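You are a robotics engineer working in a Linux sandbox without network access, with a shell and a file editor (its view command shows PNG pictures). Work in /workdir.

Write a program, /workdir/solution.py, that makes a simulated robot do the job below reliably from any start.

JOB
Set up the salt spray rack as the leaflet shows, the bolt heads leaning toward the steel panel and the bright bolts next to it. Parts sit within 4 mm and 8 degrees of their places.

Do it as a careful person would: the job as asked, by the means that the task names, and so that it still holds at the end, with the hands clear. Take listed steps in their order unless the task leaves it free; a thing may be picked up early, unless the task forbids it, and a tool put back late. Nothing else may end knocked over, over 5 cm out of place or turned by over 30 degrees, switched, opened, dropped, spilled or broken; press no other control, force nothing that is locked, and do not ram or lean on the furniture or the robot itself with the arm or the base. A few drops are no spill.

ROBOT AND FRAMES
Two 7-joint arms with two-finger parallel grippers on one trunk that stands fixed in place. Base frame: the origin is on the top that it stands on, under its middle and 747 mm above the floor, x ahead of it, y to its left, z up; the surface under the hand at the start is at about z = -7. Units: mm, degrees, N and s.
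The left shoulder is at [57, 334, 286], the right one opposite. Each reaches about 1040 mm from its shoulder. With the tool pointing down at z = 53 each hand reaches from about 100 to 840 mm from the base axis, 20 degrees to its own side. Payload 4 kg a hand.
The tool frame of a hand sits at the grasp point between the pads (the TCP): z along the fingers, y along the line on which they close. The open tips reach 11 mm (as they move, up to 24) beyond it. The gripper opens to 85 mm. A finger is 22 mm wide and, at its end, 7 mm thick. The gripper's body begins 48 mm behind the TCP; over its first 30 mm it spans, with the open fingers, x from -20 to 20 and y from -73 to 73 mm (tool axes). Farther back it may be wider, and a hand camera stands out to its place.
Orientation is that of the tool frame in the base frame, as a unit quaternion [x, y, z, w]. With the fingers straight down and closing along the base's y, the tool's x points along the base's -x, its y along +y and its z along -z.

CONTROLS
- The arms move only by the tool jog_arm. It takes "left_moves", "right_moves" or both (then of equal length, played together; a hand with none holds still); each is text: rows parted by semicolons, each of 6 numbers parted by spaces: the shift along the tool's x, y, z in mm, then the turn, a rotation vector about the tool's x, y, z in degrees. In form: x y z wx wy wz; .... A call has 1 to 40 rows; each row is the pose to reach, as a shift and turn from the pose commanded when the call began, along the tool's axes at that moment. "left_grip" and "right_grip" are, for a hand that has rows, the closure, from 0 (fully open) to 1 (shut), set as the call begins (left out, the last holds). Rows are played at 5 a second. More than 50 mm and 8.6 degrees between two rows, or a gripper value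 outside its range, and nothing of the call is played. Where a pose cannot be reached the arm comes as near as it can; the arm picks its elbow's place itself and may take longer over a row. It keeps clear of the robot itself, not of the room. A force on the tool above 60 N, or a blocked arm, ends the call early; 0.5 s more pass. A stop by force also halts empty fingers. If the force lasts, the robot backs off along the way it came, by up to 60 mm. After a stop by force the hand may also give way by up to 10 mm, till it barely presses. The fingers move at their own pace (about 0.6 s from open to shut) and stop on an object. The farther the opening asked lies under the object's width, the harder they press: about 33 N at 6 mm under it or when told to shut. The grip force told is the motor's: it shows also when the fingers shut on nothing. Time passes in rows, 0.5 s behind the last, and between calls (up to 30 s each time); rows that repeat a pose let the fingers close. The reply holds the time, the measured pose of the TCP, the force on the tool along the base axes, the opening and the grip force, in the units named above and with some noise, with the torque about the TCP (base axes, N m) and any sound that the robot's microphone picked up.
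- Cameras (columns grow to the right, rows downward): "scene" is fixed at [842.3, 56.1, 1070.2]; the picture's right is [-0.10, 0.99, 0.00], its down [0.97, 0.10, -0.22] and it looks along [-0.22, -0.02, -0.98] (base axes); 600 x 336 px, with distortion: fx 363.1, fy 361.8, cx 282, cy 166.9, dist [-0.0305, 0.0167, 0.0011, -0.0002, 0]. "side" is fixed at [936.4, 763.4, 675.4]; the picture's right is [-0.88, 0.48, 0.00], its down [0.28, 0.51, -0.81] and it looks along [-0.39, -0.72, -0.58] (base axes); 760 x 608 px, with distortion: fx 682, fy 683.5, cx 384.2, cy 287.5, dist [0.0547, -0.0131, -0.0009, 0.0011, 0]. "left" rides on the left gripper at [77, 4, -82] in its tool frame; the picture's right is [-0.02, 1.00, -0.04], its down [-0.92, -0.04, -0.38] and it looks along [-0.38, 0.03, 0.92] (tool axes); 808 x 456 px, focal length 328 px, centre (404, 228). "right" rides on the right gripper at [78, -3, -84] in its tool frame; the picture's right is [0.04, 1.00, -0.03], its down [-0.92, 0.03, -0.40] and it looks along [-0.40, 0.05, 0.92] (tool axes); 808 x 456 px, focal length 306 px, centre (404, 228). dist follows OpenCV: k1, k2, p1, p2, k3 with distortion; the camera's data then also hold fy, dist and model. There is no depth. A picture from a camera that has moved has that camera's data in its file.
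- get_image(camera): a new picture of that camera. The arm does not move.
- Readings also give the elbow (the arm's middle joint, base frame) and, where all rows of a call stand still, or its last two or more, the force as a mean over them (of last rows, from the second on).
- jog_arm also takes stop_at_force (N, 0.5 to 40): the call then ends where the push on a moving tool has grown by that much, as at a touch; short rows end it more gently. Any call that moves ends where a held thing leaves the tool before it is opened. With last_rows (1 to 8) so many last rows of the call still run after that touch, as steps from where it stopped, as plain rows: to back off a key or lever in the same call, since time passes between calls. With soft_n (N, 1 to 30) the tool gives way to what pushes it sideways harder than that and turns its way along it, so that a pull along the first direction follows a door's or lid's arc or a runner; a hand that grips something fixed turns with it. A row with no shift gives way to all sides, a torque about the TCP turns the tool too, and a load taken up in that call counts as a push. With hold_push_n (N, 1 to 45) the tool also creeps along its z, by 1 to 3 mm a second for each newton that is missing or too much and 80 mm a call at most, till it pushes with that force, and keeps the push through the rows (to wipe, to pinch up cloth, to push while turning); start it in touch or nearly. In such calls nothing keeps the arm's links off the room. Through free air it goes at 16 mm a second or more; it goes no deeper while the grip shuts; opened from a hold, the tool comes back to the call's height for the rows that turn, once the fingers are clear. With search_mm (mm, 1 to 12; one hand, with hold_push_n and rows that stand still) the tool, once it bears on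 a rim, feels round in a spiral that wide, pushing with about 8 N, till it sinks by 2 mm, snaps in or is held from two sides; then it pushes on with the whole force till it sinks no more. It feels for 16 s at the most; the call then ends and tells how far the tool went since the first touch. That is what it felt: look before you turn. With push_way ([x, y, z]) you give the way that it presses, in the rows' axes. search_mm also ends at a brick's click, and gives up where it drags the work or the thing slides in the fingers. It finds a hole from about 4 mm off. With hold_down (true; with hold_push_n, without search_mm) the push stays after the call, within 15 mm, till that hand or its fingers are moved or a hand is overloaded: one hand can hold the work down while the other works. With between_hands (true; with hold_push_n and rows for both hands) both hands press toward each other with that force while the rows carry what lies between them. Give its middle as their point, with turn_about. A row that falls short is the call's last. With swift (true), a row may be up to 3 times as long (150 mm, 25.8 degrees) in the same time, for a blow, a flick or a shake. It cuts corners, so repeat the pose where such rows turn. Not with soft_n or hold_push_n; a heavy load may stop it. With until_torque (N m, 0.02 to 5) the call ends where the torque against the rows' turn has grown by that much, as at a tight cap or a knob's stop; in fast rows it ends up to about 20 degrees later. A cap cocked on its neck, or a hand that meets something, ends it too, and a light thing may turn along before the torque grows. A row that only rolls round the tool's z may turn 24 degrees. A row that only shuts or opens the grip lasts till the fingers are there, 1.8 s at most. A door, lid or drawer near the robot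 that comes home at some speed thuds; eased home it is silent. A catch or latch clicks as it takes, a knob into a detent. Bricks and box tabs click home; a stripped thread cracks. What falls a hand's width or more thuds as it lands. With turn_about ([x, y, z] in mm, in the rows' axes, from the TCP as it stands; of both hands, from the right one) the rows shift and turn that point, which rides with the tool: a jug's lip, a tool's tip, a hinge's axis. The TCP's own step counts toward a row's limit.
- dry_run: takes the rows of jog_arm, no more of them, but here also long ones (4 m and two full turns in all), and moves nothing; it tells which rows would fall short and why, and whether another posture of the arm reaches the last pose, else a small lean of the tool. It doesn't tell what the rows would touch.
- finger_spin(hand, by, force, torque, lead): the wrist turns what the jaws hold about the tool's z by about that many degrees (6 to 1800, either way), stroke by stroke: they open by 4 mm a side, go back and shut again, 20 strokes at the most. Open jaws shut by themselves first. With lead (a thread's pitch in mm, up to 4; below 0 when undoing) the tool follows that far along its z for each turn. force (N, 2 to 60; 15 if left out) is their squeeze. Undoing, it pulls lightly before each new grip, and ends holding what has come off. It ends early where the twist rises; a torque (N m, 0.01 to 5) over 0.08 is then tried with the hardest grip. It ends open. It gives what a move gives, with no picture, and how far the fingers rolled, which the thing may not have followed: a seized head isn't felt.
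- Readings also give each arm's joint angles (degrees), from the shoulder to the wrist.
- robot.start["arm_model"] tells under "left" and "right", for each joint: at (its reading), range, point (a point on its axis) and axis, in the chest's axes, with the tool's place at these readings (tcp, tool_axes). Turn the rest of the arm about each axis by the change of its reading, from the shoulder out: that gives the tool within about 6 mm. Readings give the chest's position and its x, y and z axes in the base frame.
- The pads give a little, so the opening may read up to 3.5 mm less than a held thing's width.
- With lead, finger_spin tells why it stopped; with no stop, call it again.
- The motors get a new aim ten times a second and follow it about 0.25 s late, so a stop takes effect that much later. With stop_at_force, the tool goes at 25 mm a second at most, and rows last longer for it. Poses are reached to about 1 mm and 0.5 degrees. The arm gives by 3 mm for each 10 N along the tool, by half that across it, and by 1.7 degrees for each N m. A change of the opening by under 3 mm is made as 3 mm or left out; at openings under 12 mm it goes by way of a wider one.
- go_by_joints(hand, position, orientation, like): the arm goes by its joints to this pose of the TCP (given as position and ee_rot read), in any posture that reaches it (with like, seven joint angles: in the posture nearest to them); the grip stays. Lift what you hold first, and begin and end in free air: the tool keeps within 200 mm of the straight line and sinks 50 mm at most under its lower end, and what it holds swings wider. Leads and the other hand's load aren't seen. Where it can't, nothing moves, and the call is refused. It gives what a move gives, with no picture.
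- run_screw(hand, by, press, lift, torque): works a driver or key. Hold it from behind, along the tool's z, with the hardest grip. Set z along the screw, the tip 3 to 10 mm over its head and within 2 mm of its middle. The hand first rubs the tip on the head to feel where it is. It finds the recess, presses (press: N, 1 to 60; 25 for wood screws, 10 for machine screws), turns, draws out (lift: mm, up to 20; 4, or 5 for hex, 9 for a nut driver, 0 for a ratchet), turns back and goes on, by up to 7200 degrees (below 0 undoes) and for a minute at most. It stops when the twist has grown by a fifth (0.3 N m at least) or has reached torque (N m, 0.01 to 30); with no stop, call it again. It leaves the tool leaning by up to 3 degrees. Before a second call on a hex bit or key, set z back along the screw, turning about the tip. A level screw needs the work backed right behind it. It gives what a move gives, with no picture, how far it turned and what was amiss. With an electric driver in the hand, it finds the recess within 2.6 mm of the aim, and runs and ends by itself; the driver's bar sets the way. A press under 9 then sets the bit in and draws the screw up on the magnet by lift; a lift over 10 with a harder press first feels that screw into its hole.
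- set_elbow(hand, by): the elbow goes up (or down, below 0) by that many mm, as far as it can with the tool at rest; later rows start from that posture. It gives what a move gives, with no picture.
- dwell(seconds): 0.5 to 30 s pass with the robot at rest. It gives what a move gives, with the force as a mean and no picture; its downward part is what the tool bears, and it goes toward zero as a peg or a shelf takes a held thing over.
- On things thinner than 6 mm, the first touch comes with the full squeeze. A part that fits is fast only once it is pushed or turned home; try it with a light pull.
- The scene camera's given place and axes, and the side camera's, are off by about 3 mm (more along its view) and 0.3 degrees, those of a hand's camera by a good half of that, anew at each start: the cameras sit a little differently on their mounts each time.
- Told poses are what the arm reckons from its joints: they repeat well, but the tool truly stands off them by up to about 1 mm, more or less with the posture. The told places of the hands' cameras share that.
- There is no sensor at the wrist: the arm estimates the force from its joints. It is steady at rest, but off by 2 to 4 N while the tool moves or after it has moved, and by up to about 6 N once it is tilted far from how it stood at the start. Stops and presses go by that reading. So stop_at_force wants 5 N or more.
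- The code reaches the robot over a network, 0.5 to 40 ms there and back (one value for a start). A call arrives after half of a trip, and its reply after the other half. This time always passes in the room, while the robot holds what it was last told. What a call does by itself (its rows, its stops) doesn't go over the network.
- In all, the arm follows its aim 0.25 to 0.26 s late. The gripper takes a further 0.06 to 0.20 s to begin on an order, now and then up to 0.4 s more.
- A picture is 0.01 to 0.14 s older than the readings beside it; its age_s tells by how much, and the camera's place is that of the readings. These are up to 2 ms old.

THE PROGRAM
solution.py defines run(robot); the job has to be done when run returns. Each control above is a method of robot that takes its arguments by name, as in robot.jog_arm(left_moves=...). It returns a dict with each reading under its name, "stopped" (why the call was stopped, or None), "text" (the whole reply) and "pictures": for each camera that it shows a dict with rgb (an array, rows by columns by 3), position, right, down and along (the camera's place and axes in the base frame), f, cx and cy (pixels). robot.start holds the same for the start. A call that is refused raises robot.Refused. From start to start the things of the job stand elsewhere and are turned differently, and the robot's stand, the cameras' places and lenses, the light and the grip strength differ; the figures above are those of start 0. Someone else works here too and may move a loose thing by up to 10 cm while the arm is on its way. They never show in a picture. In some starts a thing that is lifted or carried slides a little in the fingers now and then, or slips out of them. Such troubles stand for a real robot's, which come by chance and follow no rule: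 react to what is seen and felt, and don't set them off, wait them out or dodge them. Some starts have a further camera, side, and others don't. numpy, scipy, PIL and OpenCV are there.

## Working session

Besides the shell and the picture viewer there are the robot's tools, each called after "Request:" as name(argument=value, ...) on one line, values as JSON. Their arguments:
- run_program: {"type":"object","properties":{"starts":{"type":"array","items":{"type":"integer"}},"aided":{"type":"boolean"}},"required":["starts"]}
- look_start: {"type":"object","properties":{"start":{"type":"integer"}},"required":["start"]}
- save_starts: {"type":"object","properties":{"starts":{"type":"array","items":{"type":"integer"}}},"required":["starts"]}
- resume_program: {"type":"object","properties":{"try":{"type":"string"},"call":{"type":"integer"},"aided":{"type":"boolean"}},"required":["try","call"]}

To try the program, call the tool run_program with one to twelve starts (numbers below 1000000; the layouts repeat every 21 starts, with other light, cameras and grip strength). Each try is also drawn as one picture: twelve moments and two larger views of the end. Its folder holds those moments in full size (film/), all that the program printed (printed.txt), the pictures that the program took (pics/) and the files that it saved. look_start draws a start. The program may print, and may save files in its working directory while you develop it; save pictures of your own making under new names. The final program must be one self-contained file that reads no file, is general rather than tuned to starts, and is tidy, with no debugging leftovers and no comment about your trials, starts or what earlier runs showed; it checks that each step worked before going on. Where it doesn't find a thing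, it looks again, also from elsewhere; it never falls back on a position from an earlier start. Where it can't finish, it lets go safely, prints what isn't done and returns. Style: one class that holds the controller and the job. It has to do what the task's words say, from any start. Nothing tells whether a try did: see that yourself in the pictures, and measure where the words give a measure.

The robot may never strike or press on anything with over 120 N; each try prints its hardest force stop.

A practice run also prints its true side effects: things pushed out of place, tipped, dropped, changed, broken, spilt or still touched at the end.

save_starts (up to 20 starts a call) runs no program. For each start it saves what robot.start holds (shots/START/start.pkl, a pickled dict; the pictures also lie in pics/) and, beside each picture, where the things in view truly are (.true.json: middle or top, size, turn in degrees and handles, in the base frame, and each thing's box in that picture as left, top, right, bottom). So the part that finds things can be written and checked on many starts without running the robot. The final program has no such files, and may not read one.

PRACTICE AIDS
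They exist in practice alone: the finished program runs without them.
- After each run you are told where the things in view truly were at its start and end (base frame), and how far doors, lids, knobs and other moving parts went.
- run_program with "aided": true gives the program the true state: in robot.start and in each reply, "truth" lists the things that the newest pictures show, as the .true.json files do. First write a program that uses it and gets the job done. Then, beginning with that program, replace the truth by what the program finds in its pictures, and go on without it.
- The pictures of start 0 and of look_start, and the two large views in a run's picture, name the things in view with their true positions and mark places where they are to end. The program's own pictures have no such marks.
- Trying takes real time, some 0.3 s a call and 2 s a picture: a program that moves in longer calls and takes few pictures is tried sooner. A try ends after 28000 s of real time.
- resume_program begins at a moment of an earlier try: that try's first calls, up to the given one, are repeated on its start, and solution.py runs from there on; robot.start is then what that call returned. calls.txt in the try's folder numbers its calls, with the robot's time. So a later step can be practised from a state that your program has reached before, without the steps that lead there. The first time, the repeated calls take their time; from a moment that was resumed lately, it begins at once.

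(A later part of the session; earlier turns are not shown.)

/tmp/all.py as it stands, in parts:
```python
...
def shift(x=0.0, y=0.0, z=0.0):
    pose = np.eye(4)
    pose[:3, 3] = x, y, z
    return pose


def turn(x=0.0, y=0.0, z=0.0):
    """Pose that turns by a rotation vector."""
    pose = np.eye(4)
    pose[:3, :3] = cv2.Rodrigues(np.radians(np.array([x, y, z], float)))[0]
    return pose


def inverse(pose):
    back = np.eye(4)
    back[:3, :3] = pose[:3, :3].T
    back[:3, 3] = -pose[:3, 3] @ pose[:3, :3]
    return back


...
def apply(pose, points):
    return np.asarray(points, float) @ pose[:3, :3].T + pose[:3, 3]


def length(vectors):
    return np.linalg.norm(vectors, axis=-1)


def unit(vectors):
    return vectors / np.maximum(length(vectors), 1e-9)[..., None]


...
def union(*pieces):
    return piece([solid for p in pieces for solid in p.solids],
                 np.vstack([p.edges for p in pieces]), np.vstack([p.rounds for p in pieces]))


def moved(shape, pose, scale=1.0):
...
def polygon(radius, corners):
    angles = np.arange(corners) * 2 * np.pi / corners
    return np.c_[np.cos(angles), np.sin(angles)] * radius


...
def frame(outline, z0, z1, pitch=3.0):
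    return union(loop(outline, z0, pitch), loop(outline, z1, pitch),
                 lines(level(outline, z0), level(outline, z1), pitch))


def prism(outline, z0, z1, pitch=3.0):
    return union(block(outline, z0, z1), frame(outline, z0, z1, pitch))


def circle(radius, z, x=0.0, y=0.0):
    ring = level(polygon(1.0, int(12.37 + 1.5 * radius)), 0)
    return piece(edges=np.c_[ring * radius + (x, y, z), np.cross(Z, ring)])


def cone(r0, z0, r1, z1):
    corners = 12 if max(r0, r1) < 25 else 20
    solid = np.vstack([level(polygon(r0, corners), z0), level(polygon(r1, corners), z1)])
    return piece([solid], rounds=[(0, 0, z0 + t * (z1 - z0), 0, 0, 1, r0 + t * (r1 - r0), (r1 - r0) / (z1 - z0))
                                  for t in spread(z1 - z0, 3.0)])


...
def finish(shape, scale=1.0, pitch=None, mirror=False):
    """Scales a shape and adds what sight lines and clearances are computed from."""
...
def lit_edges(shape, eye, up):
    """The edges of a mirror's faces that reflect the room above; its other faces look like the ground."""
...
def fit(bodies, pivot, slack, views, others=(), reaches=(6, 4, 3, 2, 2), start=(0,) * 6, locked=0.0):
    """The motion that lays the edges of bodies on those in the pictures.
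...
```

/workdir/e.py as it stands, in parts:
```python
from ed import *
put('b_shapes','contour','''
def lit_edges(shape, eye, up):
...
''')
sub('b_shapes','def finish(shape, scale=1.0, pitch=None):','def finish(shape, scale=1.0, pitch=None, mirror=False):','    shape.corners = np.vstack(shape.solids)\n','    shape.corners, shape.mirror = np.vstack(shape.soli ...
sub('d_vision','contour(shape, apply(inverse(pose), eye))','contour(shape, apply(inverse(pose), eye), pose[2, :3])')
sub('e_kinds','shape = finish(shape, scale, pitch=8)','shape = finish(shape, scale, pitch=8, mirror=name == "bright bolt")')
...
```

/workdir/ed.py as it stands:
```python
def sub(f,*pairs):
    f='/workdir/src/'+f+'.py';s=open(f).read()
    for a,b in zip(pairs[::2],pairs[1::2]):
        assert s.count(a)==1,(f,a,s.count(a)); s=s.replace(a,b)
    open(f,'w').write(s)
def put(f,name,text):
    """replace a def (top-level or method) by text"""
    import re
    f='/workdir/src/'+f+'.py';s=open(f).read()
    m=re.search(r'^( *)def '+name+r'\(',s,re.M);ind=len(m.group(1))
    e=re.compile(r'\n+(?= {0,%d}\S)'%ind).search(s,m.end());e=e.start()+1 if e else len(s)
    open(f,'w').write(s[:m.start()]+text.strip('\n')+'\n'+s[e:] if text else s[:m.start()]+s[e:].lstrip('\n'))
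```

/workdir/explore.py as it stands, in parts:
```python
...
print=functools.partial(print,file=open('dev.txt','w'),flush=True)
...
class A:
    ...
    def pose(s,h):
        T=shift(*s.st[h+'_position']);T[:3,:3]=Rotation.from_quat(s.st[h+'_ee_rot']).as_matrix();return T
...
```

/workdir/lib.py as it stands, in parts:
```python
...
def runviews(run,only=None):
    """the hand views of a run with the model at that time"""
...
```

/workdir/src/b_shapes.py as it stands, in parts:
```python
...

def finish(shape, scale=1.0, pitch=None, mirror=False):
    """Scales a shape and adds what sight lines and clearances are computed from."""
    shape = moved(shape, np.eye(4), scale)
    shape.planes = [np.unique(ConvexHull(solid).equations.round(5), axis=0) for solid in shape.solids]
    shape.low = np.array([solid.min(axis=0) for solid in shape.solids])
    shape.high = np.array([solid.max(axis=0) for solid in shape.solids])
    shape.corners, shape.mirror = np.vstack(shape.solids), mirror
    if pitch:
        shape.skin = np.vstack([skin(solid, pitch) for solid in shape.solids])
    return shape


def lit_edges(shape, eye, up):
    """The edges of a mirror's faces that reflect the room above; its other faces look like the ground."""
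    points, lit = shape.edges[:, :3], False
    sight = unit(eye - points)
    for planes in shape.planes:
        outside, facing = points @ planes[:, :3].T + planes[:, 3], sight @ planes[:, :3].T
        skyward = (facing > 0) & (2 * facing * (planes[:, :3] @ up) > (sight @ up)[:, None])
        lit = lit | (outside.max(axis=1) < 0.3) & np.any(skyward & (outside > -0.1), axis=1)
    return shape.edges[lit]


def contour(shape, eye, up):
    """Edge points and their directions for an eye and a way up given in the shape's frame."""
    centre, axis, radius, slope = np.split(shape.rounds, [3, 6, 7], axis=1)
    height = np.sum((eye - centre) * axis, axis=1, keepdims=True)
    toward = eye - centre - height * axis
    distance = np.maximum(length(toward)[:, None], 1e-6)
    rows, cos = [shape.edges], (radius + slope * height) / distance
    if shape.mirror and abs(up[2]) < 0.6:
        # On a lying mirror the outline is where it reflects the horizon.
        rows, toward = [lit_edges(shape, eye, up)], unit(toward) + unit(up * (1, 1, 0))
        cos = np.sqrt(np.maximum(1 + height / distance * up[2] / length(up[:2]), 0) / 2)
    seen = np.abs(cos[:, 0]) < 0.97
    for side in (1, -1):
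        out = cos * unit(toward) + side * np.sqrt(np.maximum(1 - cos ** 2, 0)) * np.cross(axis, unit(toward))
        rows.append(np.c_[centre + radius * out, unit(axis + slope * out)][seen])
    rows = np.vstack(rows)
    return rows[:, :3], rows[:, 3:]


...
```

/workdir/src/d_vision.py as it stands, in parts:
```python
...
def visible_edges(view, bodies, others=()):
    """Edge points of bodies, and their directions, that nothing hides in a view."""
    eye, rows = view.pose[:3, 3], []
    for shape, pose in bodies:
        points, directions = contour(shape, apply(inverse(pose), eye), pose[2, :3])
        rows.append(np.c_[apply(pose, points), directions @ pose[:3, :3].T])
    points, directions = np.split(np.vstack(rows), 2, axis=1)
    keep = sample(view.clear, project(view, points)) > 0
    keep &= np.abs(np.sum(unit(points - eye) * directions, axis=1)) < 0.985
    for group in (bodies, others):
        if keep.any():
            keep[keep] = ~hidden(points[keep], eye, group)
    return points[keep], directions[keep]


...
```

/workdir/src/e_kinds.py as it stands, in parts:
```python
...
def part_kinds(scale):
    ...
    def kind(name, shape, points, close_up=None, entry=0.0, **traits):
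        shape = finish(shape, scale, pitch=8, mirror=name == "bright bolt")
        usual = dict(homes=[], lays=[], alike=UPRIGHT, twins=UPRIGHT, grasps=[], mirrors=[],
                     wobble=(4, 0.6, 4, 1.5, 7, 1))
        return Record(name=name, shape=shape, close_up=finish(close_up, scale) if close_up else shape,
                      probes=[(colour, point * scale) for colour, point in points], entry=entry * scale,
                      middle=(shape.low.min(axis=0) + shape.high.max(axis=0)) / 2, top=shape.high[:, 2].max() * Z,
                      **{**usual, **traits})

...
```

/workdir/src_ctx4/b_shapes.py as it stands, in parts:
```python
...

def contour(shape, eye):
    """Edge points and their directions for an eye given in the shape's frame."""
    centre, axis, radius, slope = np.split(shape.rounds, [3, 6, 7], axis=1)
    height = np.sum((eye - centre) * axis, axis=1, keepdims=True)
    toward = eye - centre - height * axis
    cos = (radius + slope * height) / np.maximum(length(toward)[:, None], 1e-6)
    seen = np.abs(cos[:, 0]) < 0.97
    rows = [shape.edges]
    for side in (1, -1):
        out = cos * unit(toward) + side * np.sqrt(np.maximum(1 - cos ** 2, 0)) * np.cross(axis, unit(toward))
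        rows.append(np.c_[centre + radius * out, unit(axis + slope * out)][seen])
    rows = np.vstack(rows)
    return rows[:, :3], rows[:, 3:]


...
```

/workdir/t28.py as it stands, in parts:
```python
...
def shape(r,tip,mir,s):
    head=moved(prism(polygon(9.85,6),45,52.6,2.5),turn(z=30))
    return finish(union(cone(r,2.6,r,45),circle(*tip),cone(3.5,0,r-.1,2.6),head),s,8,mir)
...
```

```bash
cd /workdir && cat src/i_handle.py src/z_dev.py
```

```text
    # ------------------------------------------------------------ choosing a grasp

    def best_way(self, hand, grasp, poses, bodies, drop):
        """The easiest of some equivalent poses of a part for a grasp, and how far short of it the hand must stay."""
        best = None
        for cost, pose in sorted(((effort(hand, pose @ grasp.tool), pose) for pose in poses), key=lambda way: way[0]):
            if cost >= (best.cost if best else np.inf):
                break
            for play in grasp.plays:
                short, gap = 0.0, finger_room(hand, pose @ grasp.tool, grasp.width, play, bodies)
                while gap < 1.2 and short + 1.5 - gap <= drop:
                    short += 1.5 - gap
                    tool = shift(*short * way_out(pose)) @ pose @ grasp.tool
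                    gap = finger_room(hand, tool, grasp.width, play, bodies)
                total = cost + (1 - gap / 8) ** 2 + short / 20 + (grasp.plays[0] - play) / 6
                if gap > 0.3 and (not best or total < best.cost):
                    best = Record(cost=total, hand=hand, grasp=grasp, pose=pose, short=short, play=play)
                if not -4 < gap < 1.2:
                    break
        return best

    def ways(self, part, pose, like=None, drop=0.0, ignored=()):
        """How the hands can hold a part at a pose: any grasp that works, or one answer for each of some ways."""
        bodies, poses = self.bodies(without=[part, *ignored]), [pose @ twin for twin in part.kind.twins]
        if like is not None:
            return [self.best_way(way.hand, way.grasp, poses, bodies, drop) for way in like]
        ways = [self.best_way(hand, grasp, poses, bodies, drop) for grasp in part.kind.grasps for hand in HANDS]
        return [way for way in ways if way]

    def pair(self, part, takes, puts):
        """The plan with the least strain and the most room, and not one that has failed."""
        plans = [Record(take=take, put=put, cost=take.grasp.cost + take.cost + put.cost
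                        + 1.5 * sum(hand == take.hand and grasp is take.grasp for hand, grasp in part.failures))
                 for take, put in zip(takes, puts) if take and put]
        return min(plans, key=lambda plan: plan.cost, default=None)

    def spare_poses(self, part):
        """Free holders, and poses on free places of the mat, in which a part could be set down."""
        kind, things = part.kind, self.bodies(without=[part])[1:]
        grid = np.array([self.spot(x, y, 0) for x in range(-40, 190, 10) for y in range(-370, 371, 10)])
        free, spots = distances(grid + 6 * Z, things, 60), []
        for spot in grid[np.argsort(-free)]:
            if len(spots) < 10 and all(length(spot - other) > 110 for other in spots):
                spots.append(spot)
        laid = [placed(self.kit, spot) @ resting(kind, lay) for lay in kind.lays for spot in spots]
        return [pose for poses, bodies in (([self.kit @ home for home in kind.homes], things[2:]), (laid, things))
                for pose in poses if distances(apply(pose, kind.shape.skin), bodies, 8).min() >= 8]

    def plan_stopover(self, part, takes, goal=None):
        """A plan that sets a part down elsewhere, if possible so that it can go on from there to a goal."""
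        puts, best = self.ways(part, goal, drop=part.kind.drop) if goal is not None else [], None
        for pose in self.spare_poses(part):
            elsewhere = self.load or min(apart(part.kind, pose @ twin, part.pose) for twin in part.kind.twins) > 20
            plan = elsewhere and self.pair(part, takes, self.ways(part, pose, takes, 1))
            if plan and (not best or plan.cost < best.cost):
                onward = self.pair(part, self.ways(part, pose, puts), puts)
                plan.cost += onward.cost if onward else 20 + 20 * (length((pose - part.pose)[:2, 3]) < 150)
                best = plan if not best or plan.cost < best.cost else best
        return best

    def blocker(self, part):
        """The loose part that is most in the way of taking this one, if there is such a part."""
        loose = [other for other in self.parts if other is not part and other.kind.lays and not other.seat]
        takes = self.ways(part, part.pose, ignored=loose)
        if not (loose and takes):
            return None
        way = min(takes, key=lambda take: take.cost + take.grasp.cost)
        gaps = [finger_room(way.hand, way.pose @ way.grasp.tool, way.grasp.width, way.play,
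                            [(other.kind.shape, other.pose)]) for other in loose]
        return loose[np.argmin(gaps)] if min(gaps) < 1 else None

    def choose(self, parts, goal):
        """A part and a plan: straight to the goal, else by way of another place, else clearing the way first."""
        parts = sorted(parts, key=lambda part: length((part.pose - goal)[:2, 3]) + 200 * len(part.failures))
        options = []
        for part in parts:
            takes = self.ways(part, part.pose)
            plan = self.pair(part, takes, self.ways(part, goal, takes, part.kind.drop))
            if plan:
                return part, plan
            options.append((part, takes, goal))
        options += [(other, self.ways(other, other.pose), None) for other in map(self.blocker, parts) if other]
        for part, takes, target in options:
            plan = takes and self.plan_stopover(part, takes, target)
            if plan:
                log('  STOPOVER', part.kind.name, to_step(inverse(self.kit) @ plan.put.pose).round(), target is None)  #dev
                return part, plan
        return None, None

    # ------------------------------------------------------------ taking and setting down

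    def approach(self, part, way):
        """Looks at a part from two sides on the way in and puts the open fingers round it."""
        hand, grasp, views = way.hand, way.grasp, []
        width, above = grasp.width + way.play, eased(hand, part.pose @ grasp.tool @ shift(z=-LOOK_BACK))
        besides = [pose for pose in (above @ shift(y=50), above @ shift(y=-50))
                   if strain(hand, pose) < np.inf and room(hand, [pose], width, self.bodies(), 15) >= 15]
        if not self.travel(hand, max(besides, key=lambda pose: pose[2, 3], default=above), width):
            return False
        for backs in ((LOOK_BACK, LOOK_CLOSE, LOOK_CLOSE), (LOOK_CLOSE - 5,)):
            views.append(self.look(hand))
            if not self.follow(part, views):
                self.lose(part)
                return False
            if not self.play(hand, [eased(hand, part.pose @ grasp.tool @ shift(z=-back), 1) for back in backs]):
                return False
        return self.move(hand, part.pose @ grasp.tool, 5, stop_at_force=TOUCH + 2)

    def unwedged(self, part):
        """The part's pose, but in line with the slot if it leans in one: there it would jam when pulled."""
        home = self.kit @ part.kind.homes[0] if part.kind.name == "panel" else part.pose
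        local = inverse(home) @ part.pose
        if length(local[:3, 3]) > 6 or angle(local[:3, 2], Z) > 8:
            return part.pose
        return home @ shift(0, *local[1:3, 3]) @ turn(z=180 * (local[0, 0] < 0))

    def pick(self, part, way):
        """Grips a part and draws it out of wherever it stands."""
        hand, grasp = way.hand, way.grasp
        part.pose = way.pose
        if not self.approach(part, way):
            self.move(hand, self.tool(hand) @ shift(z=-LOOK_CLOSE), 12)
            return False
        off = to_step(inverse(self.reading(hand)) @ self.true_to_told[hand] @ part.pose @ grasp.tool)
        self.set_opening(hand, grasp.width - 10)
        grip = to_pose(off * (1, 0, 1, 0, 1, 0)) @ inverse(grasp.tool)
        self.load = Record(hand=hand, part=part, grip=grip, width=self.opening(hand), eyes=[hand], unseen=0)
        log('   gripped', grasp.width, self.opening(hand))  #dev
        if abs(self.load.width - grasp.width) > 5:
            self.release(way)
            self.lose(part)
            return False
        free = self.unwedged(part) @ inverse(part.pose) @ self.tool(hand)
        out = way_out(free @ grip)
        self.play(hand, [shift(*rise * out) @ free for rise in (0, 0.5, 2, 5, 9, 14, 20, 28, 28)])
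        return self.still_holding()

    def release(self, way):
        self.set_opening(way.hand, way.grasp.width + way.play)
        self.load = None
        self.play(way.hand, [eased(way.hand, self.tool(way.hand) @ shift(z=-back), 1) for back in (8, 18, 30, 45, 60, 60)])

    def held_pose(self):
        return inverse(self.true_to_told[self.load.hand]) @ self.reading(self.load.hand) @ self.load.grip

    def still_holding(self):
        """Whether the fingers still feel the part; one that has slipped out counts as lost."""
        load = self.load
        if load and self.opening(load.hand) < max(load.width - 6.5, 0.8):
            load.part.pose = self.held_pose()
            self.lose(load.part)
            self.load = None
        return self.load is not None

    def check_grip(self):
        """Measures how the part sits in the fingers and gives how far it has slid.

        If it isn't seen, that is infinity at first; after that the last known grip and touch have to do.
        """
        load, kind = self.load, self.load.part.kind
        views = [self.look(hand) for hand in load.eyes]
        tool, pads = views[0].carrier, shift(z=fingertip(load.width) - 8)
        others = self.bodies() + [(gripper(round(load.width)).fingers, tool)]
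        found = fit_held(kind, tool @ load.grip, tool @ pads, views, others)
        log('   grip', found.step, found.match, found.counts, 'SLID' * bool(found.slid > SLIDE))  #dev
        if found.match < FAIR_MATCH:
            load.unseen += 1
            return np.inf if load.unseen < 3 else 0
        # A small difference is more likely the picture's error than the fingers'.
        load.grip = pads @ to_pose(found.step * (1 if found.slid > SLIDE else 0.3 * len(views))) @ inverse(pads) @ load.grip
        return found.slid

    def call_watcher(self):
        """Brings the free hand's camera to see the held part from another side; true if it has just come."""
        load, watcher = self.load, OTHER[self.load.hand]
        if watcher in load.eyes:
            return False
        face = self.tool(load.hand)[:3, 1]
        side = face * np.sign(face[2]) + 0.3 * Z if load.part.kind.name == "panel" else Z + SIDE[watcher] * Y
        if self.go_to_see(self.held_pose()[:3, 3], hands=[watcher], side=side):
            load.eyes.append(watcher)
        else:
            self.park(watcher)
        return watcher in load.eyes

    def as_held(self, way):
        """A way with the grasp as the part now sits in the fingers."""
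        return Record(**{**vars(way), "grasp": Record(**{**vars(way.grasp), "tool": inverse(self.load.grip)})})

    def adapt(self, way):
        """Fits a way to a part that has slid in the fingers; false if the hand would no longer have room."""
        kind, grasp = self.load.part.kind, self.as_held(way).grasp
        for twins in (UPRIGHT, kind.twins):
            better = self.best_way(way.hand, grasp, [way.pose @ twin for twin in twins], self.bodies(), kind.drop)
            if better:
                vars(way).update(vars(better))
                return True
        log('   NO WAY after slide')  #dev
        return False

    def over(self, way, height):
        return eased(way.hand, shift(*height * way_out(way.pose)) @ way.pose @ inverse(self.load.grip), 1.05)

    def line_up(self, way, entry, watched):
        """Brings the held part just over a place and makes sure how it sits in the fingers."""
        gap = 25
        for _ in range(6):
            step = to_step(inverse(self.tool(way.hand)) @ self.over(way, entry + gap))
            if length(step[:3]) > 35 or length(step[3:]) > 12:
                gap, self.load.eyes = 25, [way.hand]
                there = self.travel(way.hand, self.over(way, entry + gap))
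            else:
                there = self.move(way.hand, self.over(way, entry + gap), 15, stop_at_force=TOUCH + 4)
            if not (self.still_holding() and there):
                return False
            slid = 0 if watched else self.check_grip()
            if (watched or slid > SLIDE) and (self.call_watcher() or watched):
                slid += self.check_grip()
            if slid > SLIDE and not self.adapt(way):
                return False
            if slid <= SLIDE and gap < 25:
                return True
            gap = 25 if slid > 8 else 7
        return False

    def lower(self, way, entry):
        """Carries the held part over a place and lowers it in by sight and touch; true once it is there."""
        hand, kind = way.hand, self.load.part.kind

        def height():
            return (self.held_pose() - way.pose)[:3, 3] @ way_out(way.pose)

        def is_down():
            return height() < max(way.short + 2.5, min(kind.drop, entry / 2))

        for attempt in range(4):
            if not (self.still_holding() and self.line_up(way, entry, attempt or kind.name == "panel")):
                return False
            self.move(hand, self.over(way, entry + 5))
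            self.move(hand, self.over(way, way.short), max((entry + 5 - way.short) / 18, 2), stop_at_force=TOUCH)
            log('   down', height(), 'entry', entry, 'short', way.short)  #dev
            if self.still_holding() and attempt and not is_down() and height() < entry + 3:
                push = (-way_out(way.pose) @ self.tool(hand)[:3, :3]).tolist()
                self.play(hand, [self.tool(hand)] * 2, hold_push_n=10, search_mm=2 + attempt, push_way=push)
                log('   SEARCHED', height())  #dev
            if self.still_holding() and is_down():
                self.check_grip()
                off = apart(kind, self.held_pose(), shift(*height() * way_out(way.pose)) @ way.pose)
                log('   placed', height(), off)  #dev
                if is_down() and off < 8:
                    return True
            if self.still_holding():
                self.move(hand, shift(*max(entry + 10 - height(), 10) * way_out(way.pose)) @ self.tool(hand), 6)
        return False

    def set_down_anywhere(self, take):
        """Puts the held part on a spare place, or at worst straight down where it came from; gives the way taken."""
        part = self.load.part
        plan = self.plan_stopover(part, [self.as_held(take)])
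        if plan:
            self.errand.append(plan.put)
            if self.lower(plan.put, 20):
                return plan.put
        if self.still_holding():
            self.travel(take.hand, shift(z=60) @ take.pose @ take.grasp.tool)
        if self.still_holding():
            lowest = apply(self.held_pose(), part.kind.shape.corners)[:, 2].min()
            self.move(take.hand, shift(z=self.kit[2, 3] - lowest) @ self.tool(take.hand), 5, stop_at_force=TOUCH)
        return take

    def transfer(self, part, plan):
        """Moves a part as planned and looks where it has come to rest."""
        part.failures.append((plan.take.hand, plan.take.grasp))
        self.errand, way = [plan.take, plan.put], plan.put
        if not self.pick(part, plan.take):
            return
        entry = part.kind.entry if self.seat_at(part.kind, way.pose) else 20
        if not self.lower(way, entry) and self.still_holding():
            way = self.set_down_anywhere(plan.take)
        if self.still_holding():
            there = length((self.held_pose() - way.pose)[:3, 3]) < part.kind.drop + 6
            part.pose = way.pose if there else self.held_pose()
            self.release(way)
            seen = self.follow(part, [self.look(way.hand)])
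            if not seen or (self.seat_at(part.kind, way.pose) and not self.claim_seat(part)):
                self.lose(part)

    # ------------------------------------------------------------ the job

    def seated(self):
        return {part.seat: part for part in self.parts if part.seat}

    def undone(self):
        return [(name, place) for name in STEPS for place in STEPS[name] if (name, place) not in self.seated()]

    def open_seats(self):
        """The empty seats of the leaflet's first unfinished step."""
        undone = self.undone()
        return [seat for seat in undone if seat[0] == undone[0][0]]

    def seat_pose(self, name, place):
        """Where a part belongs; place counts along the kit's y, for bars along its x."""
        if name.endswith("bolt"):
            bar = self.seated()["bar", 1 if name == "bright bolt" else -1]
            return bar.pose @ turn(y=SLOPE) @ shift(0, 48 * place * self.scale, -38 * self.scale) @ turn(z=90)
        if name == "funnel":
            tube = self.seated()["tube", place]
            return placed(self.kit, apply(tube.pose, 84.2 * self.scale * Z))
        return self.on_kit({"plate": shift(0, 85 * place, 4), "bar": shift(30 * place, 0, 82.8),
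                            "panel": PANEL_CLIP @ shift(z=8.5), "tube": shift(0, 127 * place, 4)}[name])

    def seat_at(self, kind, pose):
        """The open seat that a part at a pose fills, if any."""
        for seat, twin in product(self.open_seats(), kind.twins):
            if seat[0] == kind.name:
                error = inverse(self.seat_pose(*seat)) @ pose @ twin
                if (length(apply(error, kind.top) - kind.top) < 4 and angle(error[:3, 2], Z) < 7.5
                        and angle(error[:3, 0], X) < 32):
                    return seat
        return None

    def claim_seat(self, part):
        """Notes that a part is seated, if it is; the seat then leaves it only a little play."""
        seat = self.seat_at(part.kind, part.pose)
        if seat:
            exact = self.seat_pose(*seat)
            log('  SEATED', seat, apply(inverse(exact) @ part.pose, part.kind.top) - part.kind.top, round(angle(exact[:3, 2], part.pose[:3, 2]), 1), self.robot.count)  #dev
            part.seat, part.pose = seat, exact @ shift(*0.7 * np.clip((inverse(exact) @ part.pose)[:2, 3], -1, 1))
        return seat

    def advance(self):
        """Does the next thing toward the first empty seat."""
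        name, place = self.open_seats()[0]
        loose = [part for part in self.parts if part.kind.name == name and not part.seat]
        for part in loose:
            if name == "tube" and not part.mouth_known and abs(part.pose[2, 2]) < 0.7:
                return self.find_mouth(part)
        part, plan = self.choose(loose, self.seat_pose(name, place)) if loose else (None, None)
        log('==', name, place, self.robot.count, plan and (plan.take.hand, 'costs', np.round([plan.take.grasp.cost, plan.take.cost, plan.put.cost], 2), 'short', round(plan.put.short), 'lean', [round(angle((w.pose @ w.grasp.tool)[:3, 2], -Z)) for w in (plan.take, plan.put)]))  #dev
        if plan:
            self.transfer(part, plan)
        elif self.missing(name):
            self.search_bench(name)
        else:
            self.lose(loose[0])

    def inspect(self):
        """Looks over the finished rack from the panel's side and from behind."""
        sides = [sign * self.kit[:3, 0] + 2 * Z for sign in (1, -1)]
        self.review([view for side in sides for view in self.views_of(self.spot(20, 0, 90), 1, side=side)])
        self.search(self.last_seen)

    def work(self):
        """Fills the seats in the leaflet's order till all are filled or one keeps failing."""
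        setbacks = {}
        while self.undone() and setbacks.get(self.undone()[0], 0) < MAX_SETBACKS and self.knocks < MAX_KNOCKS:
            checkpoint(self)  #dev
            setbacks[self.undone()[0]] = setbacks.get(self.undone()[0], 0) + 1
            self.advance()
            if self.last_seen:
                self.search(self.last_seen * 2)
            if not self.undone():
                self.inspect()

    def build(self):
        views = self.find_kit()
        if views:
            self.kinds, keep_out, self.keep_out = part_kinds(self.scale), self.keep_out, []
            self.find_parts(views)
            if self.missing("leaflet"):
                self.keep_out = keep_out
            self.work()
        for hand in HANDS:
            self.park(hand)
        if self.undone():
            print("Not in the rack:", ", ".join(name for name, _ in self.undone()))


def run(robot):
    RackBuilder(robot).build()


import pickle, time, traceback
np.set_printoptions(suppress=True, precision=2, linewidth=220)
_out = open('dev.txt', 'w') if not globals().get('REPLAY') else None
def log(*a):
    print(*[round(float(x), 3) if isinstance(x, (float, np.floating)) else x for x in a], file=_out, flush=True)
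def logmove(s, hand, rows, miss, options):
    st = s.state; arm = posture(hand, s.reading(hand))
    way = unit(arm.wrist - shoulder(hand)); up = unit(Z - way * way[2]); e = np.array(st[hand + '_elbow']) - shoulder(hand)
    sw = SIDE[hand] * np.degrees(np.arctan2(e @ np.cross(up, way), e @ up))
    q = st[hand + '_joint angles']
    log('      #%d %s n%d' % (s.robot.count, hand[0], len(rows)), 'd', rows[-1][:3].round(1), 'miss', miss.round(1), 'F', st[hand + '_ft_force'], 'w', st[hand + '_grip_width'],
        'j6 %d/%d j7 %d/%d sw %d sp %d' % (q[5], arm.bend, q[6], arm.roll, sw, arm.span), {k: v for k, v in options.items() if 'moves' not in k and 'grip' not in k and k != 'push_way'} or '',
        'STOP ' + str(st['stopped']) if st['stopped'] else '', 'SHORT' if not st['stopped'] and (length(miss[:3]) > 4 or length(miss[3:]) > 2) else '', s.robot.extra or '')
_views = []
def logview(s, view, found):
    log('      look', view.camera[0], view.number, found.step[:3].round(1), found.hits, found.counts)
    _views.append(dict(number=view.number, camera=view.camera, pose=view.pose, carrier=view.carrier, clear=cv2.imencode('.png', view.clear)[1], grey=view.grey, kit=s.kit, scale=s.scale,
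        parts=[(p.kind.name, p.pose, p.seat) for p in s.parts if not (s.load and s.load.part is p)], load=s.load and (s.load.part.kind.name, s.held_pose())))
def checkpoint(s):
    if not globals().get('REPLAY'): pickle.dump({k: v for k, v in vars(s).items() if k not in ('robot', 'state')}, open('state%d.pkl' % s.robot.count, 'wb'))
class Tape:
    def __init__(s, robot):
        s.r = robot; s.start = robot.start; s.Refused = robot.Refused; s.count = 0; s.extra = None; s.tape = [('start', {}, s.strip(robot.start))]; s.spent = 0
    def strip(s, o):
        o = dict(o); o['pictures'] = {c: {k: v for k, v in p.items() if k != 'rgb'} for c, p in o.get('pictures', {}).items()}; return o
    def __getattr__(s, name):
        def call(**k):
            t = time.time(); s.count += 1
            try: o = getattr(s.r, name)(**k)
            except s.Refused as e:
                log('REFUSED', name, e); s.tape.append((name, k, None)); raise
            s.spent += time.time() - t
            s.extra = {a: b for a, b in o.items() if a not in s.start and 'allow' not in a and a != 'truth'}
            s.tape.append((name, k, s.strip(o))); return o
        return call
def run(robot):
    tape = Tape(robot); t = time.time()
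    try: main(tape)
    except Exception:
        log(traceback.format_exc()); print(traceback.format_exc()[-600:])
    finally:
        log('calls', tape.count, 'real', time.time() - t, 'in robot', tape.spent)
        pickle.dump(tape.tape, open('tape.pkl', 'wb')); pickle.dump(_views, open('views.pkl', 'wb'))
```

View /workdir/start0/pics/000_side.png

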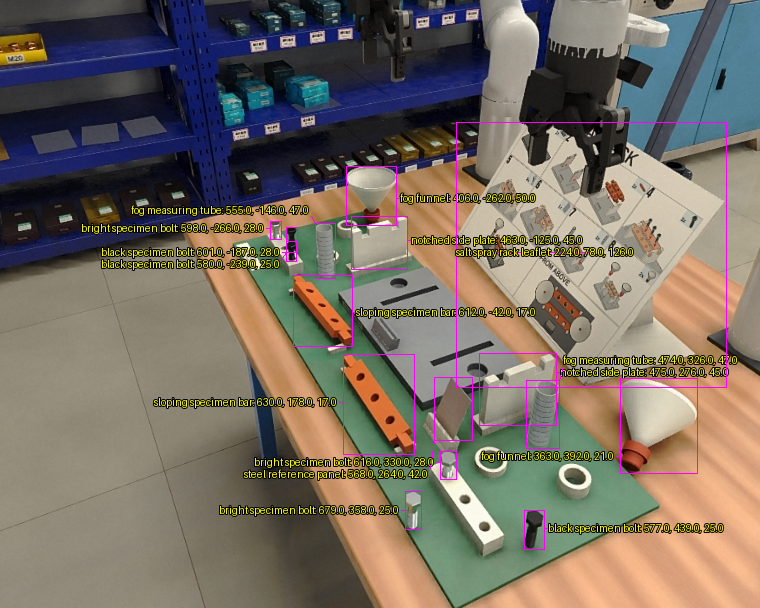

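```bash
cd /workdir && cat lib.py t28.py build.py resume.py ed.py x_drop.py; ls; ls runs 2>/dev/null | tail -30
```

```text
import pickle,json,os,sys,glob,time
os.environ.setdefault('OMP_NUM_THREADS','1')
_s=''.join(open(_f).read() for _f in sorted(glob.glob('/workdir/src/[a-y]_*.py')));open('/tmp/all.py','w').write(_s);exec(compile(_s,'/tmp/all.py','exec'))
from mont import mont
import tr
np.set_printoptions(suppress=True,precision=2,linewidth=200)
def log(*a): print(*a)
def draw(view,items,box=None,k=3,others=(),pad=12):
    im=np.ascontiguousarray(getattr(view,'raw',view.rgb)[...,::-1]).astype(np.uint8)
    if box is None:
        P=np.vstack([project(view,apply(p,s.corners)) for s,p in items]);box=np.r_[np.maximum(P.min(0)-pad,0),np.minimum(P.max(0)+pad,im.shape[1::-1])].astype(int)
    if isinstance(box,int): box=(0,0,im.shape[1],im.shape[0])
    x0,y0,x1,y1=box
    if x1-x0<5 or y1-y0<5: return np.zeros((5,5,3),np.uint8)
    if k>20: k=k/max(x1-x0,y1-y0)
    im=cv2.resize(im[y0:y1,x0:x1],None,fx=k,fy=k,interpolation=cv2.INTER_CUBIC)
    if items:
      for u in project(view,visible_edges(view,items,others)[0]):
        cv2.circle(im,tuple((((u-[x0,y0]+.5)*k-.5)*16).astype(int).tolist()),16,(255,0,255),-1,cv2.LINE_AA,4)
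    return im
def truekit(st):
    T=tr.truth(st);o,ex,ey,L=tr.frame(T);s=L/430;a=np.degrees(np.arctan2(ex[1],ex[0]))
    return shift(o[0],o[1],o[2]-47*s)@turn(z=a)@shift(x=5*s),s
REPLAY=True
exec(compile(open('/workdir/src/z_dev.py').read(),'z_dev','exec'))
class End(Exception): pass
class Replay:
    """feeds the recorded replies of a run"""
    class Refused(Exception): pass
    def __init__(s,run,upto=10**9):
        s.dir=glob.glob(f'/workdir/runs/{run}')[0];s.tape=pickle.load(open(s.dir+'/tape.pkl','rb'));s.count=0;s.extra=None;s.upto=upto;s.files=sorted(glob.glob(s.dir+'/pics/*.png'),key=lambda f:int(os.path.basename(f).split('_')[0]))[len(s.tape[0][2]['pictures']):];s.file=dict(zip([i for i,t in enumerate(s.tape) if i and t[2] and t[2]['pictures']],s.files));s.start=s.reply(0);s.number=int(s.dir.split('start')[-1].split('_')[0])
    def reply(s,n):
        o=dict(s.tape[n][2]);o['pictures']={c:dict(p,rgb=cv2.imread(s.file[n] if n else f'{s.dir}/pics/000_{c}.png')[...,::-1]) for c,p in o['pictures'].items()};return o
    def __getattr__(s,name):
        def call(**k):
            s.count+=1
            if s.count>=min(len(s.tape),s.upto+1) or s.tape[s.count][0]!=name: raise End(f'{s.count} {name}')
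            return s.reply(s.count)
        return call
def runviews(run,only=None):
    """the hand views of a run with the model at that time"""
    r=Replay(run);out=[];K=None
    for d in pickle.load(open(r.dir+'/views.pkl','rb')):
        if only is not None and not (only(d) if callable(only) else d['number'] in only): continue
        p=r.reply(d['number'])['pictures'][d['camera']];v=make_view(p);v.raw=p['rgb'];vars(v).update(d);v.clear=cv2.imdecode(d['clear'],0)
        if K is None or K[0]!=v.scale: K=v.scale,part_kinds(v.scale),[finish(x,v.scale) for x in (ground_shape(),base_shape(),holders_shape())]
        v.kinds=K[1];v.anchors=[(x,v.kit) for x in K[2]];v.bodies=v.anchors+[(K[1][n].shape,p) for n,p,s in v.parts];out.append(v)
    return out
def drawhits(v,items,others=(),size=500,pad=12):
    P=np.vstack([project(v,apply(p,s.corners)) for s,p in items]);x0,y0,x1,y1=box=np.r_[np.maximum(P.min(0)-pad,0),np.minimum(P.max(0)+pad,v.clear.shape[::-1])].astype(int)
    im=draw(v,[],box,size);k=size/max(x1-x0,y1-y0)
    pts,d=visible_edges(v,items,others);_,o,s=edge_offsets(v,pts,d,2)
    for u,ok in zip(project(v,pts),(s>0)&(abs(o)<1)):
        cv2.circle(im,tuple((((u-[x0,y0]+.5)*k-.5)*16).astype(int).tolist()),24,(0,200,0) if ok else (255,0,255),-1,cv2.LINE_AA,4)
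    return im

def builder(run,v):
    """a builder that knows what was known at a view"""
    b=RackBuilder(Replay(run));b.place_kit(v.kit,v.scale);b.kinds=v.kinds
    b.parts=[Record(kind=b.kinds[n],pose=p,seat=s,failures=[],mouth_known=False) for n,p,s in v.parts];return b
from lib import *
import lib
C=pickle.load(open('bright.pkl','rb'))+[('011_start34',[225,227],[172,228,8,86,None])];ims=[];lib.log=lambda *a:0
def hue(v,a,b,l,sg):
    t=cv2.GaussianBlur((tint(v.rgb)*(a,b,l)).astype(np.float32),(0,0),sg);s=[cv2.Sobel(t,-1,dx,1-dx,scale=.125) for dx in (1,0)]
    return Record(**{**vars(v),'slopes':s,'faint':max(2,2*float(np.median(length(s[0][::3,::3]))))})
def shape(r,tip,mir,s):
    head=moved(prism(polygon(9.85,6),45,52.6,2.5),turn(z=30))
    return finish(union(cone(r,2.6,r,45),circle(*tip),cone(3.5,0,r-.1,2.6),head),s,8,mir)
VAR=eval(sys.argv[1]);R=[[] for _ in VAR]
for run,n,t in C:
    V=runviews(run,n[-2:]);b=builder(run,V[-1]);k=b.kinds['bright bolt'];c=apply(b.kit,t[:3])
    b.parts=[p for p in b.parts if p.kind is not k or length(apply(p.pose,k.middle)-c)>30];known=b.bodies();U0=[unexplained(v,known) for v in V]
    yaw={220:14,109:29,169:-131,172:-48}[t[0]];T=shift(*c)@turn(z=yaw)@turn(y=t[3])@shift(*-k.middle)
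    for r,(h,sh) in zip(R,VAR):
        U=[hue(v,*h) for v in U0] if h else U0;k.shape=shape(*sh,b.scale)
        f=fit_loose(k,shift(2,-2,2)@T,U,known,12)
        r.append([f.match,f.quality,length(apply(f.pose,k.middle)-c),angle(f.pose[:3,2],T[:3,2])])
    ims.append(drawhits(U[0],[(k.shape,f.pose)],known,230,6))
for r,x in zip(R,VAR): print(x,'mean',np.mean(r,0),'min',np.min(r,0)[:2],'med',np.median(r,0)[2:],'max',np.max(r,0)[2:])
mont(ims,6,'v/a.png')
import sys,glob,re
# build.py [final | tail.py]
src=''.join(open(f).read() for f in sorted(glob.glob('/workdir/src/[a-y]_*.py')))
if sys.argv[1:]==['final']:
    src=''.join(l for l in src.splitlines(True) if '#dev' not in l)
else:
    src=src.replace('def run(robot):','def main(robot):')+open('/workdir/src/z_dev.py').read()+''.join(open(f).read() for f in sys.argv[1:])
compile(src,'solution.py','exec');open('/workdir/solution.py','w').write(src);print(len(src.splitlines()),'lines')
# resume.py RUN CALL [tails]: dev build that goes on from a checkpoint
import sys,glob,pickle,base64,zlib,subprocess
d=glob.glob(f'runs/{sys.argv[1]}*')[0];n=int(sys.argv[2]);S=pickle.load(open(f'{d}/state{n}.pkl','rb'));T=pickle.load(open(d+'/tape.pkl','rb'));st={}
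for t in T[:n+1]: st.update(t[2] or {})
st={k:v for k,v in st.items() if k not in('pictures','truth')}
D={k:S[k] for k in ('aim','aim_checks','true_to_told','fixed_cameras','brackets','mounts','greys','kit','scale','keep_out')};D['state']=st
D['parts']=[dict(kind=p.kind.name,pose=p.pose,seat=p.seat,mouth_known=p.mouth_known,failures=[]) for p in S['parts']]
open('x_resume.py','w').write(f'''

def main(robot):
    import base64, zlib
    D = pickle.loads(zlib.decompress(base64.b64decode({base64.b64encode(zlib.compress(pickle.dumps(D)))!r})))
    robot.start = {{**D['state'], **robot.start}}
    b = RackBuilder(robot); vars(b).update(D); b.place_kit(b.kit, b.scale); b.kinds = part_kinds(b.scale)
    b.parts = [Record(**{{**p, 'kind': b.kinds[p['kind']]}}) for p in b.parts]
    go_on(b)
def go_on(b):
    b.work()
    for hand in HANDS: b.park(hand)
    print('undone', b.undone())
''')
subprocess.run(['python3','build.py','x_resume.py',*sys.argv[3:]])
def sub(f,*pairs):
    f='/workdir/src/'+f+'.py';s=open(f).read()
    for a,b in zip(pairs[::2],pairs[1::2]):
        assert s.count(a)==1,(f,a,s.count(a)); s=s.replace(a,b)
    open(f,'w').write(s)
def put(f,name,text):
    """replace a def (top-level or method) by text"""
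    import re
    f='/workdir/src/'+f+'.py';s=open(f).read()
    m=re.search(r'^( *)def '+name+r'\(',s,re.M);ind=len(m.group(1))
    e=re.compile(r'\n+(?= {0,%d}\S)'%ind).search(s,m.end());e=e.start()+1 if e else len(s)
    open(f,'w').write(s[:m.start()]+text.strip('\n')+'\n'+s[e:] if text else s[:m.start()]+s[e:].lstrip('\n'))

_jog = RackBuilder.jog; _rng = []; _plan = {}
CHANCE = {'plate': .5, 'bar': .5, 'black bolt': .3, 'bright bolt': .3, 'tube': .35, 'funnel': .5, 'panel': 0}
WORD = {'plate': 'side plate', 'bar': 'specimen bar', 'black bolt': 'black', 'bright bolt': 'bright', 'tube': 'measuring tube', 'funnel': 'funnel', 'panel': 'reference panel'}
def jog(self, hand, goals, **options):
    if not _rng: _rng.append(np.random.default_rng(int(self.robot.start['pictures']['scene']['f'] * 1000)))
    rng = _rng[0]
    if self.holds(hand) and len(goals) > 9 and 'stop_at_force' not in options and self.undone()[0] not in _plan:
        name = self.load.part.kind.name; _plan[self.undone()[0]] = rng.random() < CHANCE[name]
        if _plan[self.undone()[0]]:
            k = int(rng.integers(1, len(goals) - 3)); w = self.opening(hand); log('  DROPTEST', name, k, len(goals))
            if not _jog(self, hand, goals[:k]): return False
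            _jog(self, hand, goals[k:k + 2], **{hand + '_grip': 1 - (w + 12) / 85})
            _jog(self, hand, [goals[k + 1]] * 2, **{hand + '_grip': min(1 - (w - 10) / 85, 1)})
            self.state['stopped'] = 'dropped'; return False
    return _jog(self, hand, goals, **options)
RackBuilder.jog = jog
_find = RackBuilder.find_parts
def find_parts(self, views):
    if self.parts:
        for name in STEPS:
            if self.missing(name):
                T = {tuple(x['centre']): x for t in self.robot.tape[-6:] if t[2] for x in t[2].get('truth', []) if WORD[name] in x['name'] and 'centre' in x}
                for c, x in T.items():
                    if all(length(apply(p.pose, p.kind.middle) - c) > 8 for p in self.parts if p.kind.name == name): log('   TRUE', name, apply(inverse(self.kit), c).round(), 'tilt', x['tilt'], 'yaw', x['yaw'])
    return _find(self, views)
RackBuilder.find_parts = find_parts
G.json
R.pkl
bright.pkl
build.py
crop.py
d.py
e.py
ed.py
explore.py
g2.py
geofit.py
lib.py
mont.py
mouths.pkl
old
pics
resume.py
runs
s.py
shots
show.py
solution.py
src
src_ctx2
src_ctx3
src_ctx4
start0
t1.py
t10.py
t11.py
t12.py
t13.py
t14.py
t15.py
t16.py
t17.py
t18.py
t19.py
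t2.py
t20.py
t21.py
t22.py
t23.py
t24.py
t25.py
t26.py
t27.py
t28.py
t3.py
t4.py
t5.py
t6.py
t7.py
t8.py
t9.py
tr.py
v
x_drop.py
x_first.py
x_mouth.py
x_resume.py
x_survey.py
005_start1
005_start8
006_start1
007_start0
007_start10
007_start13
007_start15
007_start18
007_start2
007_start20
008_start8
009_start22
010_start21
010_start31
010_start34
010_start39
011_start34
011_start39
012_start10
012_start13
012_start31
012_start34
013_start17
013_start26
013_start3
014_start26
015_start28
015_start32
015_start4
015_start9
```

```bash
cd /workdir && cp -r src src_ctx5 && python3 - <<'E'
from ed import *
put('b_shapes','lit_edges','')
sub('b_shapes','def finish(shape, scale=1.0, pitch=None, mirror=False):','def finish(shape, scale=1.0, pitch=None):',
'shape.corners, shape.mirror = np.vstack(shape.solids), mirror','shape.corners = np.vstack(shape.solids)',
'''def contour(shape, eye, up):
    """Edge points and their directions for an eye and a way up given in the shape's frame."""''','''def contour(shape, eye):
    """Edge points and their directions for an eye given in the shape's frame."""''',
'''    if shape.mirror and abs(up[2]) < 0.6:
        # On a lying mirror the outline is where it reflects the horizon.
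        rows, toward = [lit_edges(shape, eye, up)], unit(toward) + unit(up * (1, 1, 0))
        cos = np.sqrt(np.maximum(1 + height / distance * up[2] / length(up[:2]), 0) / 2)
''','')
sub('d_vision','contour(shape, apply(inverse(pose), eye), pose[2, :3])','contour(shape, apply(inverse(pose), eye))')
sub('e_kinds',', mirror=name == "bright bolt")',')')
E
sed -i 's/s,8,mir)/s,8)/' t28.py
time python3 t28.py "[((200,150,25,.5),(5.75,(5.75,2.6),0)),((200,150,25,.5),(5.75,(3.5,0),0)),((200,150,25,.5),(5.4,(3.5,0),0)),((200,150,40,.5),(5,(3.5,0),0)),((200,150,25,.5),(5,(3.5,0),0))]"
```

```text
((200, 150, 25, 0.5), (5.75, (5.75, 2.6), 0)) mean [ 0.4   0.36  2.12 32.92] min [0.32 0.29] med [1.38 5.04] max [  8.17 169.93]
((200, 150, 25, 0.5), (5.75, (3.5, 0), 0)) mean [0.44 0.4  1.24 3.32] min [0.36 0.32] med [1.19 2.76] max [1.81 6.09]
((200, 150, 25, 0.5), (5.4, (3.5, 0), 0)) mean [0.48 0.43 1.13 3.49] min [0.35 0.31] med [1.11 3.05] max [1.96 6.16]
((200, 150, 40, 0.5), (5, (3.5, 0), 0)) mean [0.5  0.45 1.12 2.97] min [0.32 0.29] med [1.14 2.76] max [2.13 5.5 ]
((200, 150, 25, 0.5), (5, (3.5, 0), 0)) mean [0.5  0.44 1.1  2.86] min [0.31 0.28] med [1.11 2.27] max [1.92 5.84]
real	0m30.269s
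user	0m30.099s
sys	0m0.160s
```

View /workdir/v/a.png

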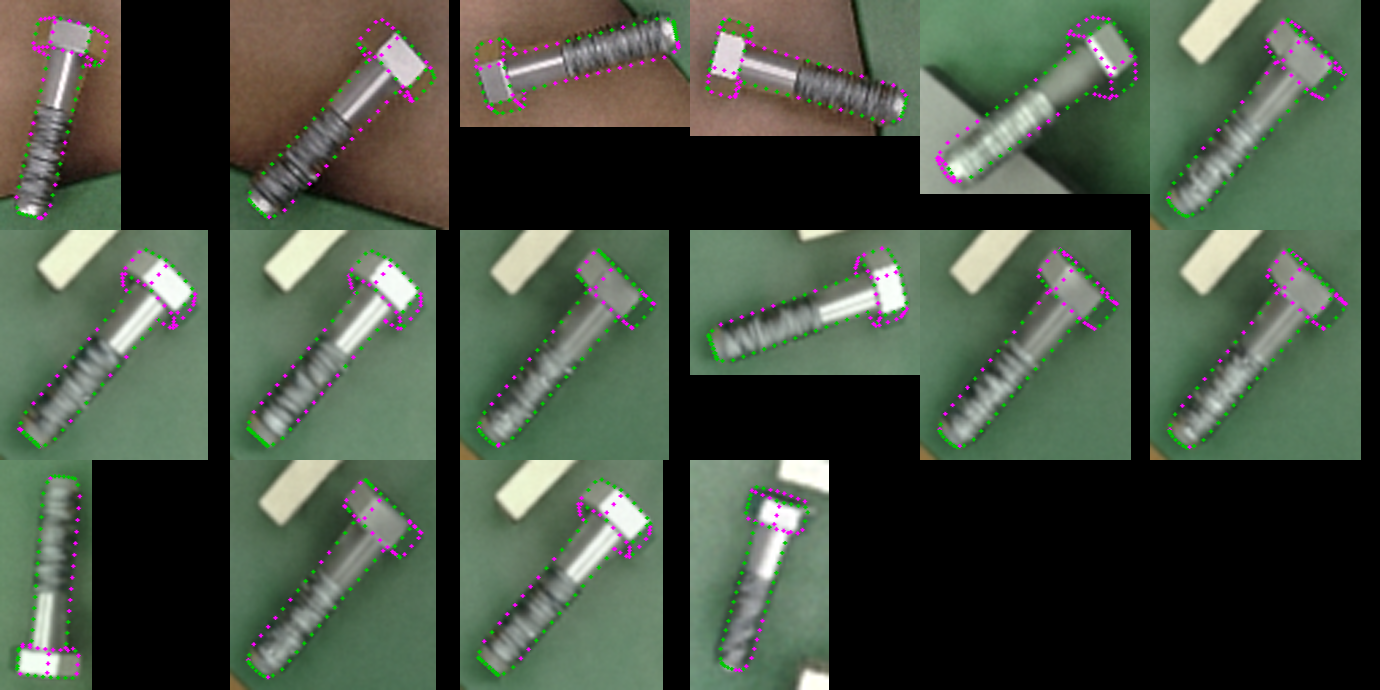

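```bash
cd /workdir && cat > t29.py <<'E'
from lib import *
import lib
def shape(r,tips,s):
    head=moved(prism(polygon(9.85,6),45,52.6,2.5),turn(z=30))
    return finish(union(cone(r,2.6,r,45),*[circle(*t) for t in tips],cone(3.5,0,r-.1,2.6),head),s,8)
VAR=[(5.75,[(5.75,2.6)]),(5.75,[(3.5,0)]),(5.5,[(3.5,0)]),(5.5,[(4.2,0.3)]),(5.6,[(3.5,0),(5.6,2.6)])]
R={}
for run in ['010_start21','013_start3','013_start17','011_start39']:
    V=runviews(run,lambda d:(d['load'] and 'bolt' in d['load'][0]) or (not d['load'] and any('bolt' in n and not s and length(p[:3,3]-d['carrier'][:3,3])<110 for n,p,s in d['parts'])))
    S=[shape(*x,V[0].scale) for x in VAR]
    for v in V:
        if v.load: n,p=v.load;key=(n,'held');oth=v.bodies
        else:
            n,p,s=min([x for x in v.parts if 'bolt' in x[0] and not x[2]],key=lambda x:length(x[1][:3,3]-v.carrier[:3,3]));key=(n,'stand' if p[2,2]>.7 else 'lie');oth=[b for b in v.bodies if b[1] is not p]
        k=v.kinds[n];r=[]
        for sh in S:
            f=fit([(sh,p)],shift(*apply(p,k.middle)),(1,1,1,2,2,6),[v],oth,(4,3,2,2));r.append([f.match,f.hits.sum(),f.step[2]])
        R.setdefault(key,[]).append(r)
for k,r in R.items(): r=np.array(r);print(k,len(r),'match',r[...,0].mean(0),'min',r[...,0].min(0),'hits',r[...,1].mean(0).round(),'dz',r[...,2].mean(0))
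E
time python3 t29.py
```

```text
('black bolt', 'stand') 11 match [0.73 0.71 0.7  0.71 0.73] min [0.57 0.57 0.55 0.55 0.55] hits [53. 47. 47. 47. 53.] dz [0.07 0.05 0.1  0.11 0.11]
('black bolt', 'held') 46 match [0.65 0.64 0.63 0.64 0.66] min [0.21 0.21 0.21 0.21 0.21] hits [37. 30. 30. 33. 38.] dz [-0.22 -0.44 -0.37 -0.25 -0.19]
('bright bolt', 'stand') 13 match [0.68 0.67 0.63 0.64 0.66] min [0.62 0.6  0.58 0.54 0.62] hits [50. 45. 42. 43. 49.] dz [0.09 0.05 0.04 0.03 0.09]
('bright bolt', 'held') 54 match [0.6  0.6  0.58 0.57 0.6 ] min [0.19 0.19 0.19 0.19 0.19] hits [34. 28. 27. 28. 34.] dz [-0.27 -0.33 -0.33 -0.3  -0.27]
('black bolt', 'lie') 3 match [0.71 0.7  0.74 0.71 0.74] min [0.7  0.68 0.7  0.66 0.72] hits [64. 60. 64. 62. 72.] dz [-0.15 -0.1   0.1   0.1   0.02]
real	0m6.478s
user	0m5.853s
sys	0m0.508s
```

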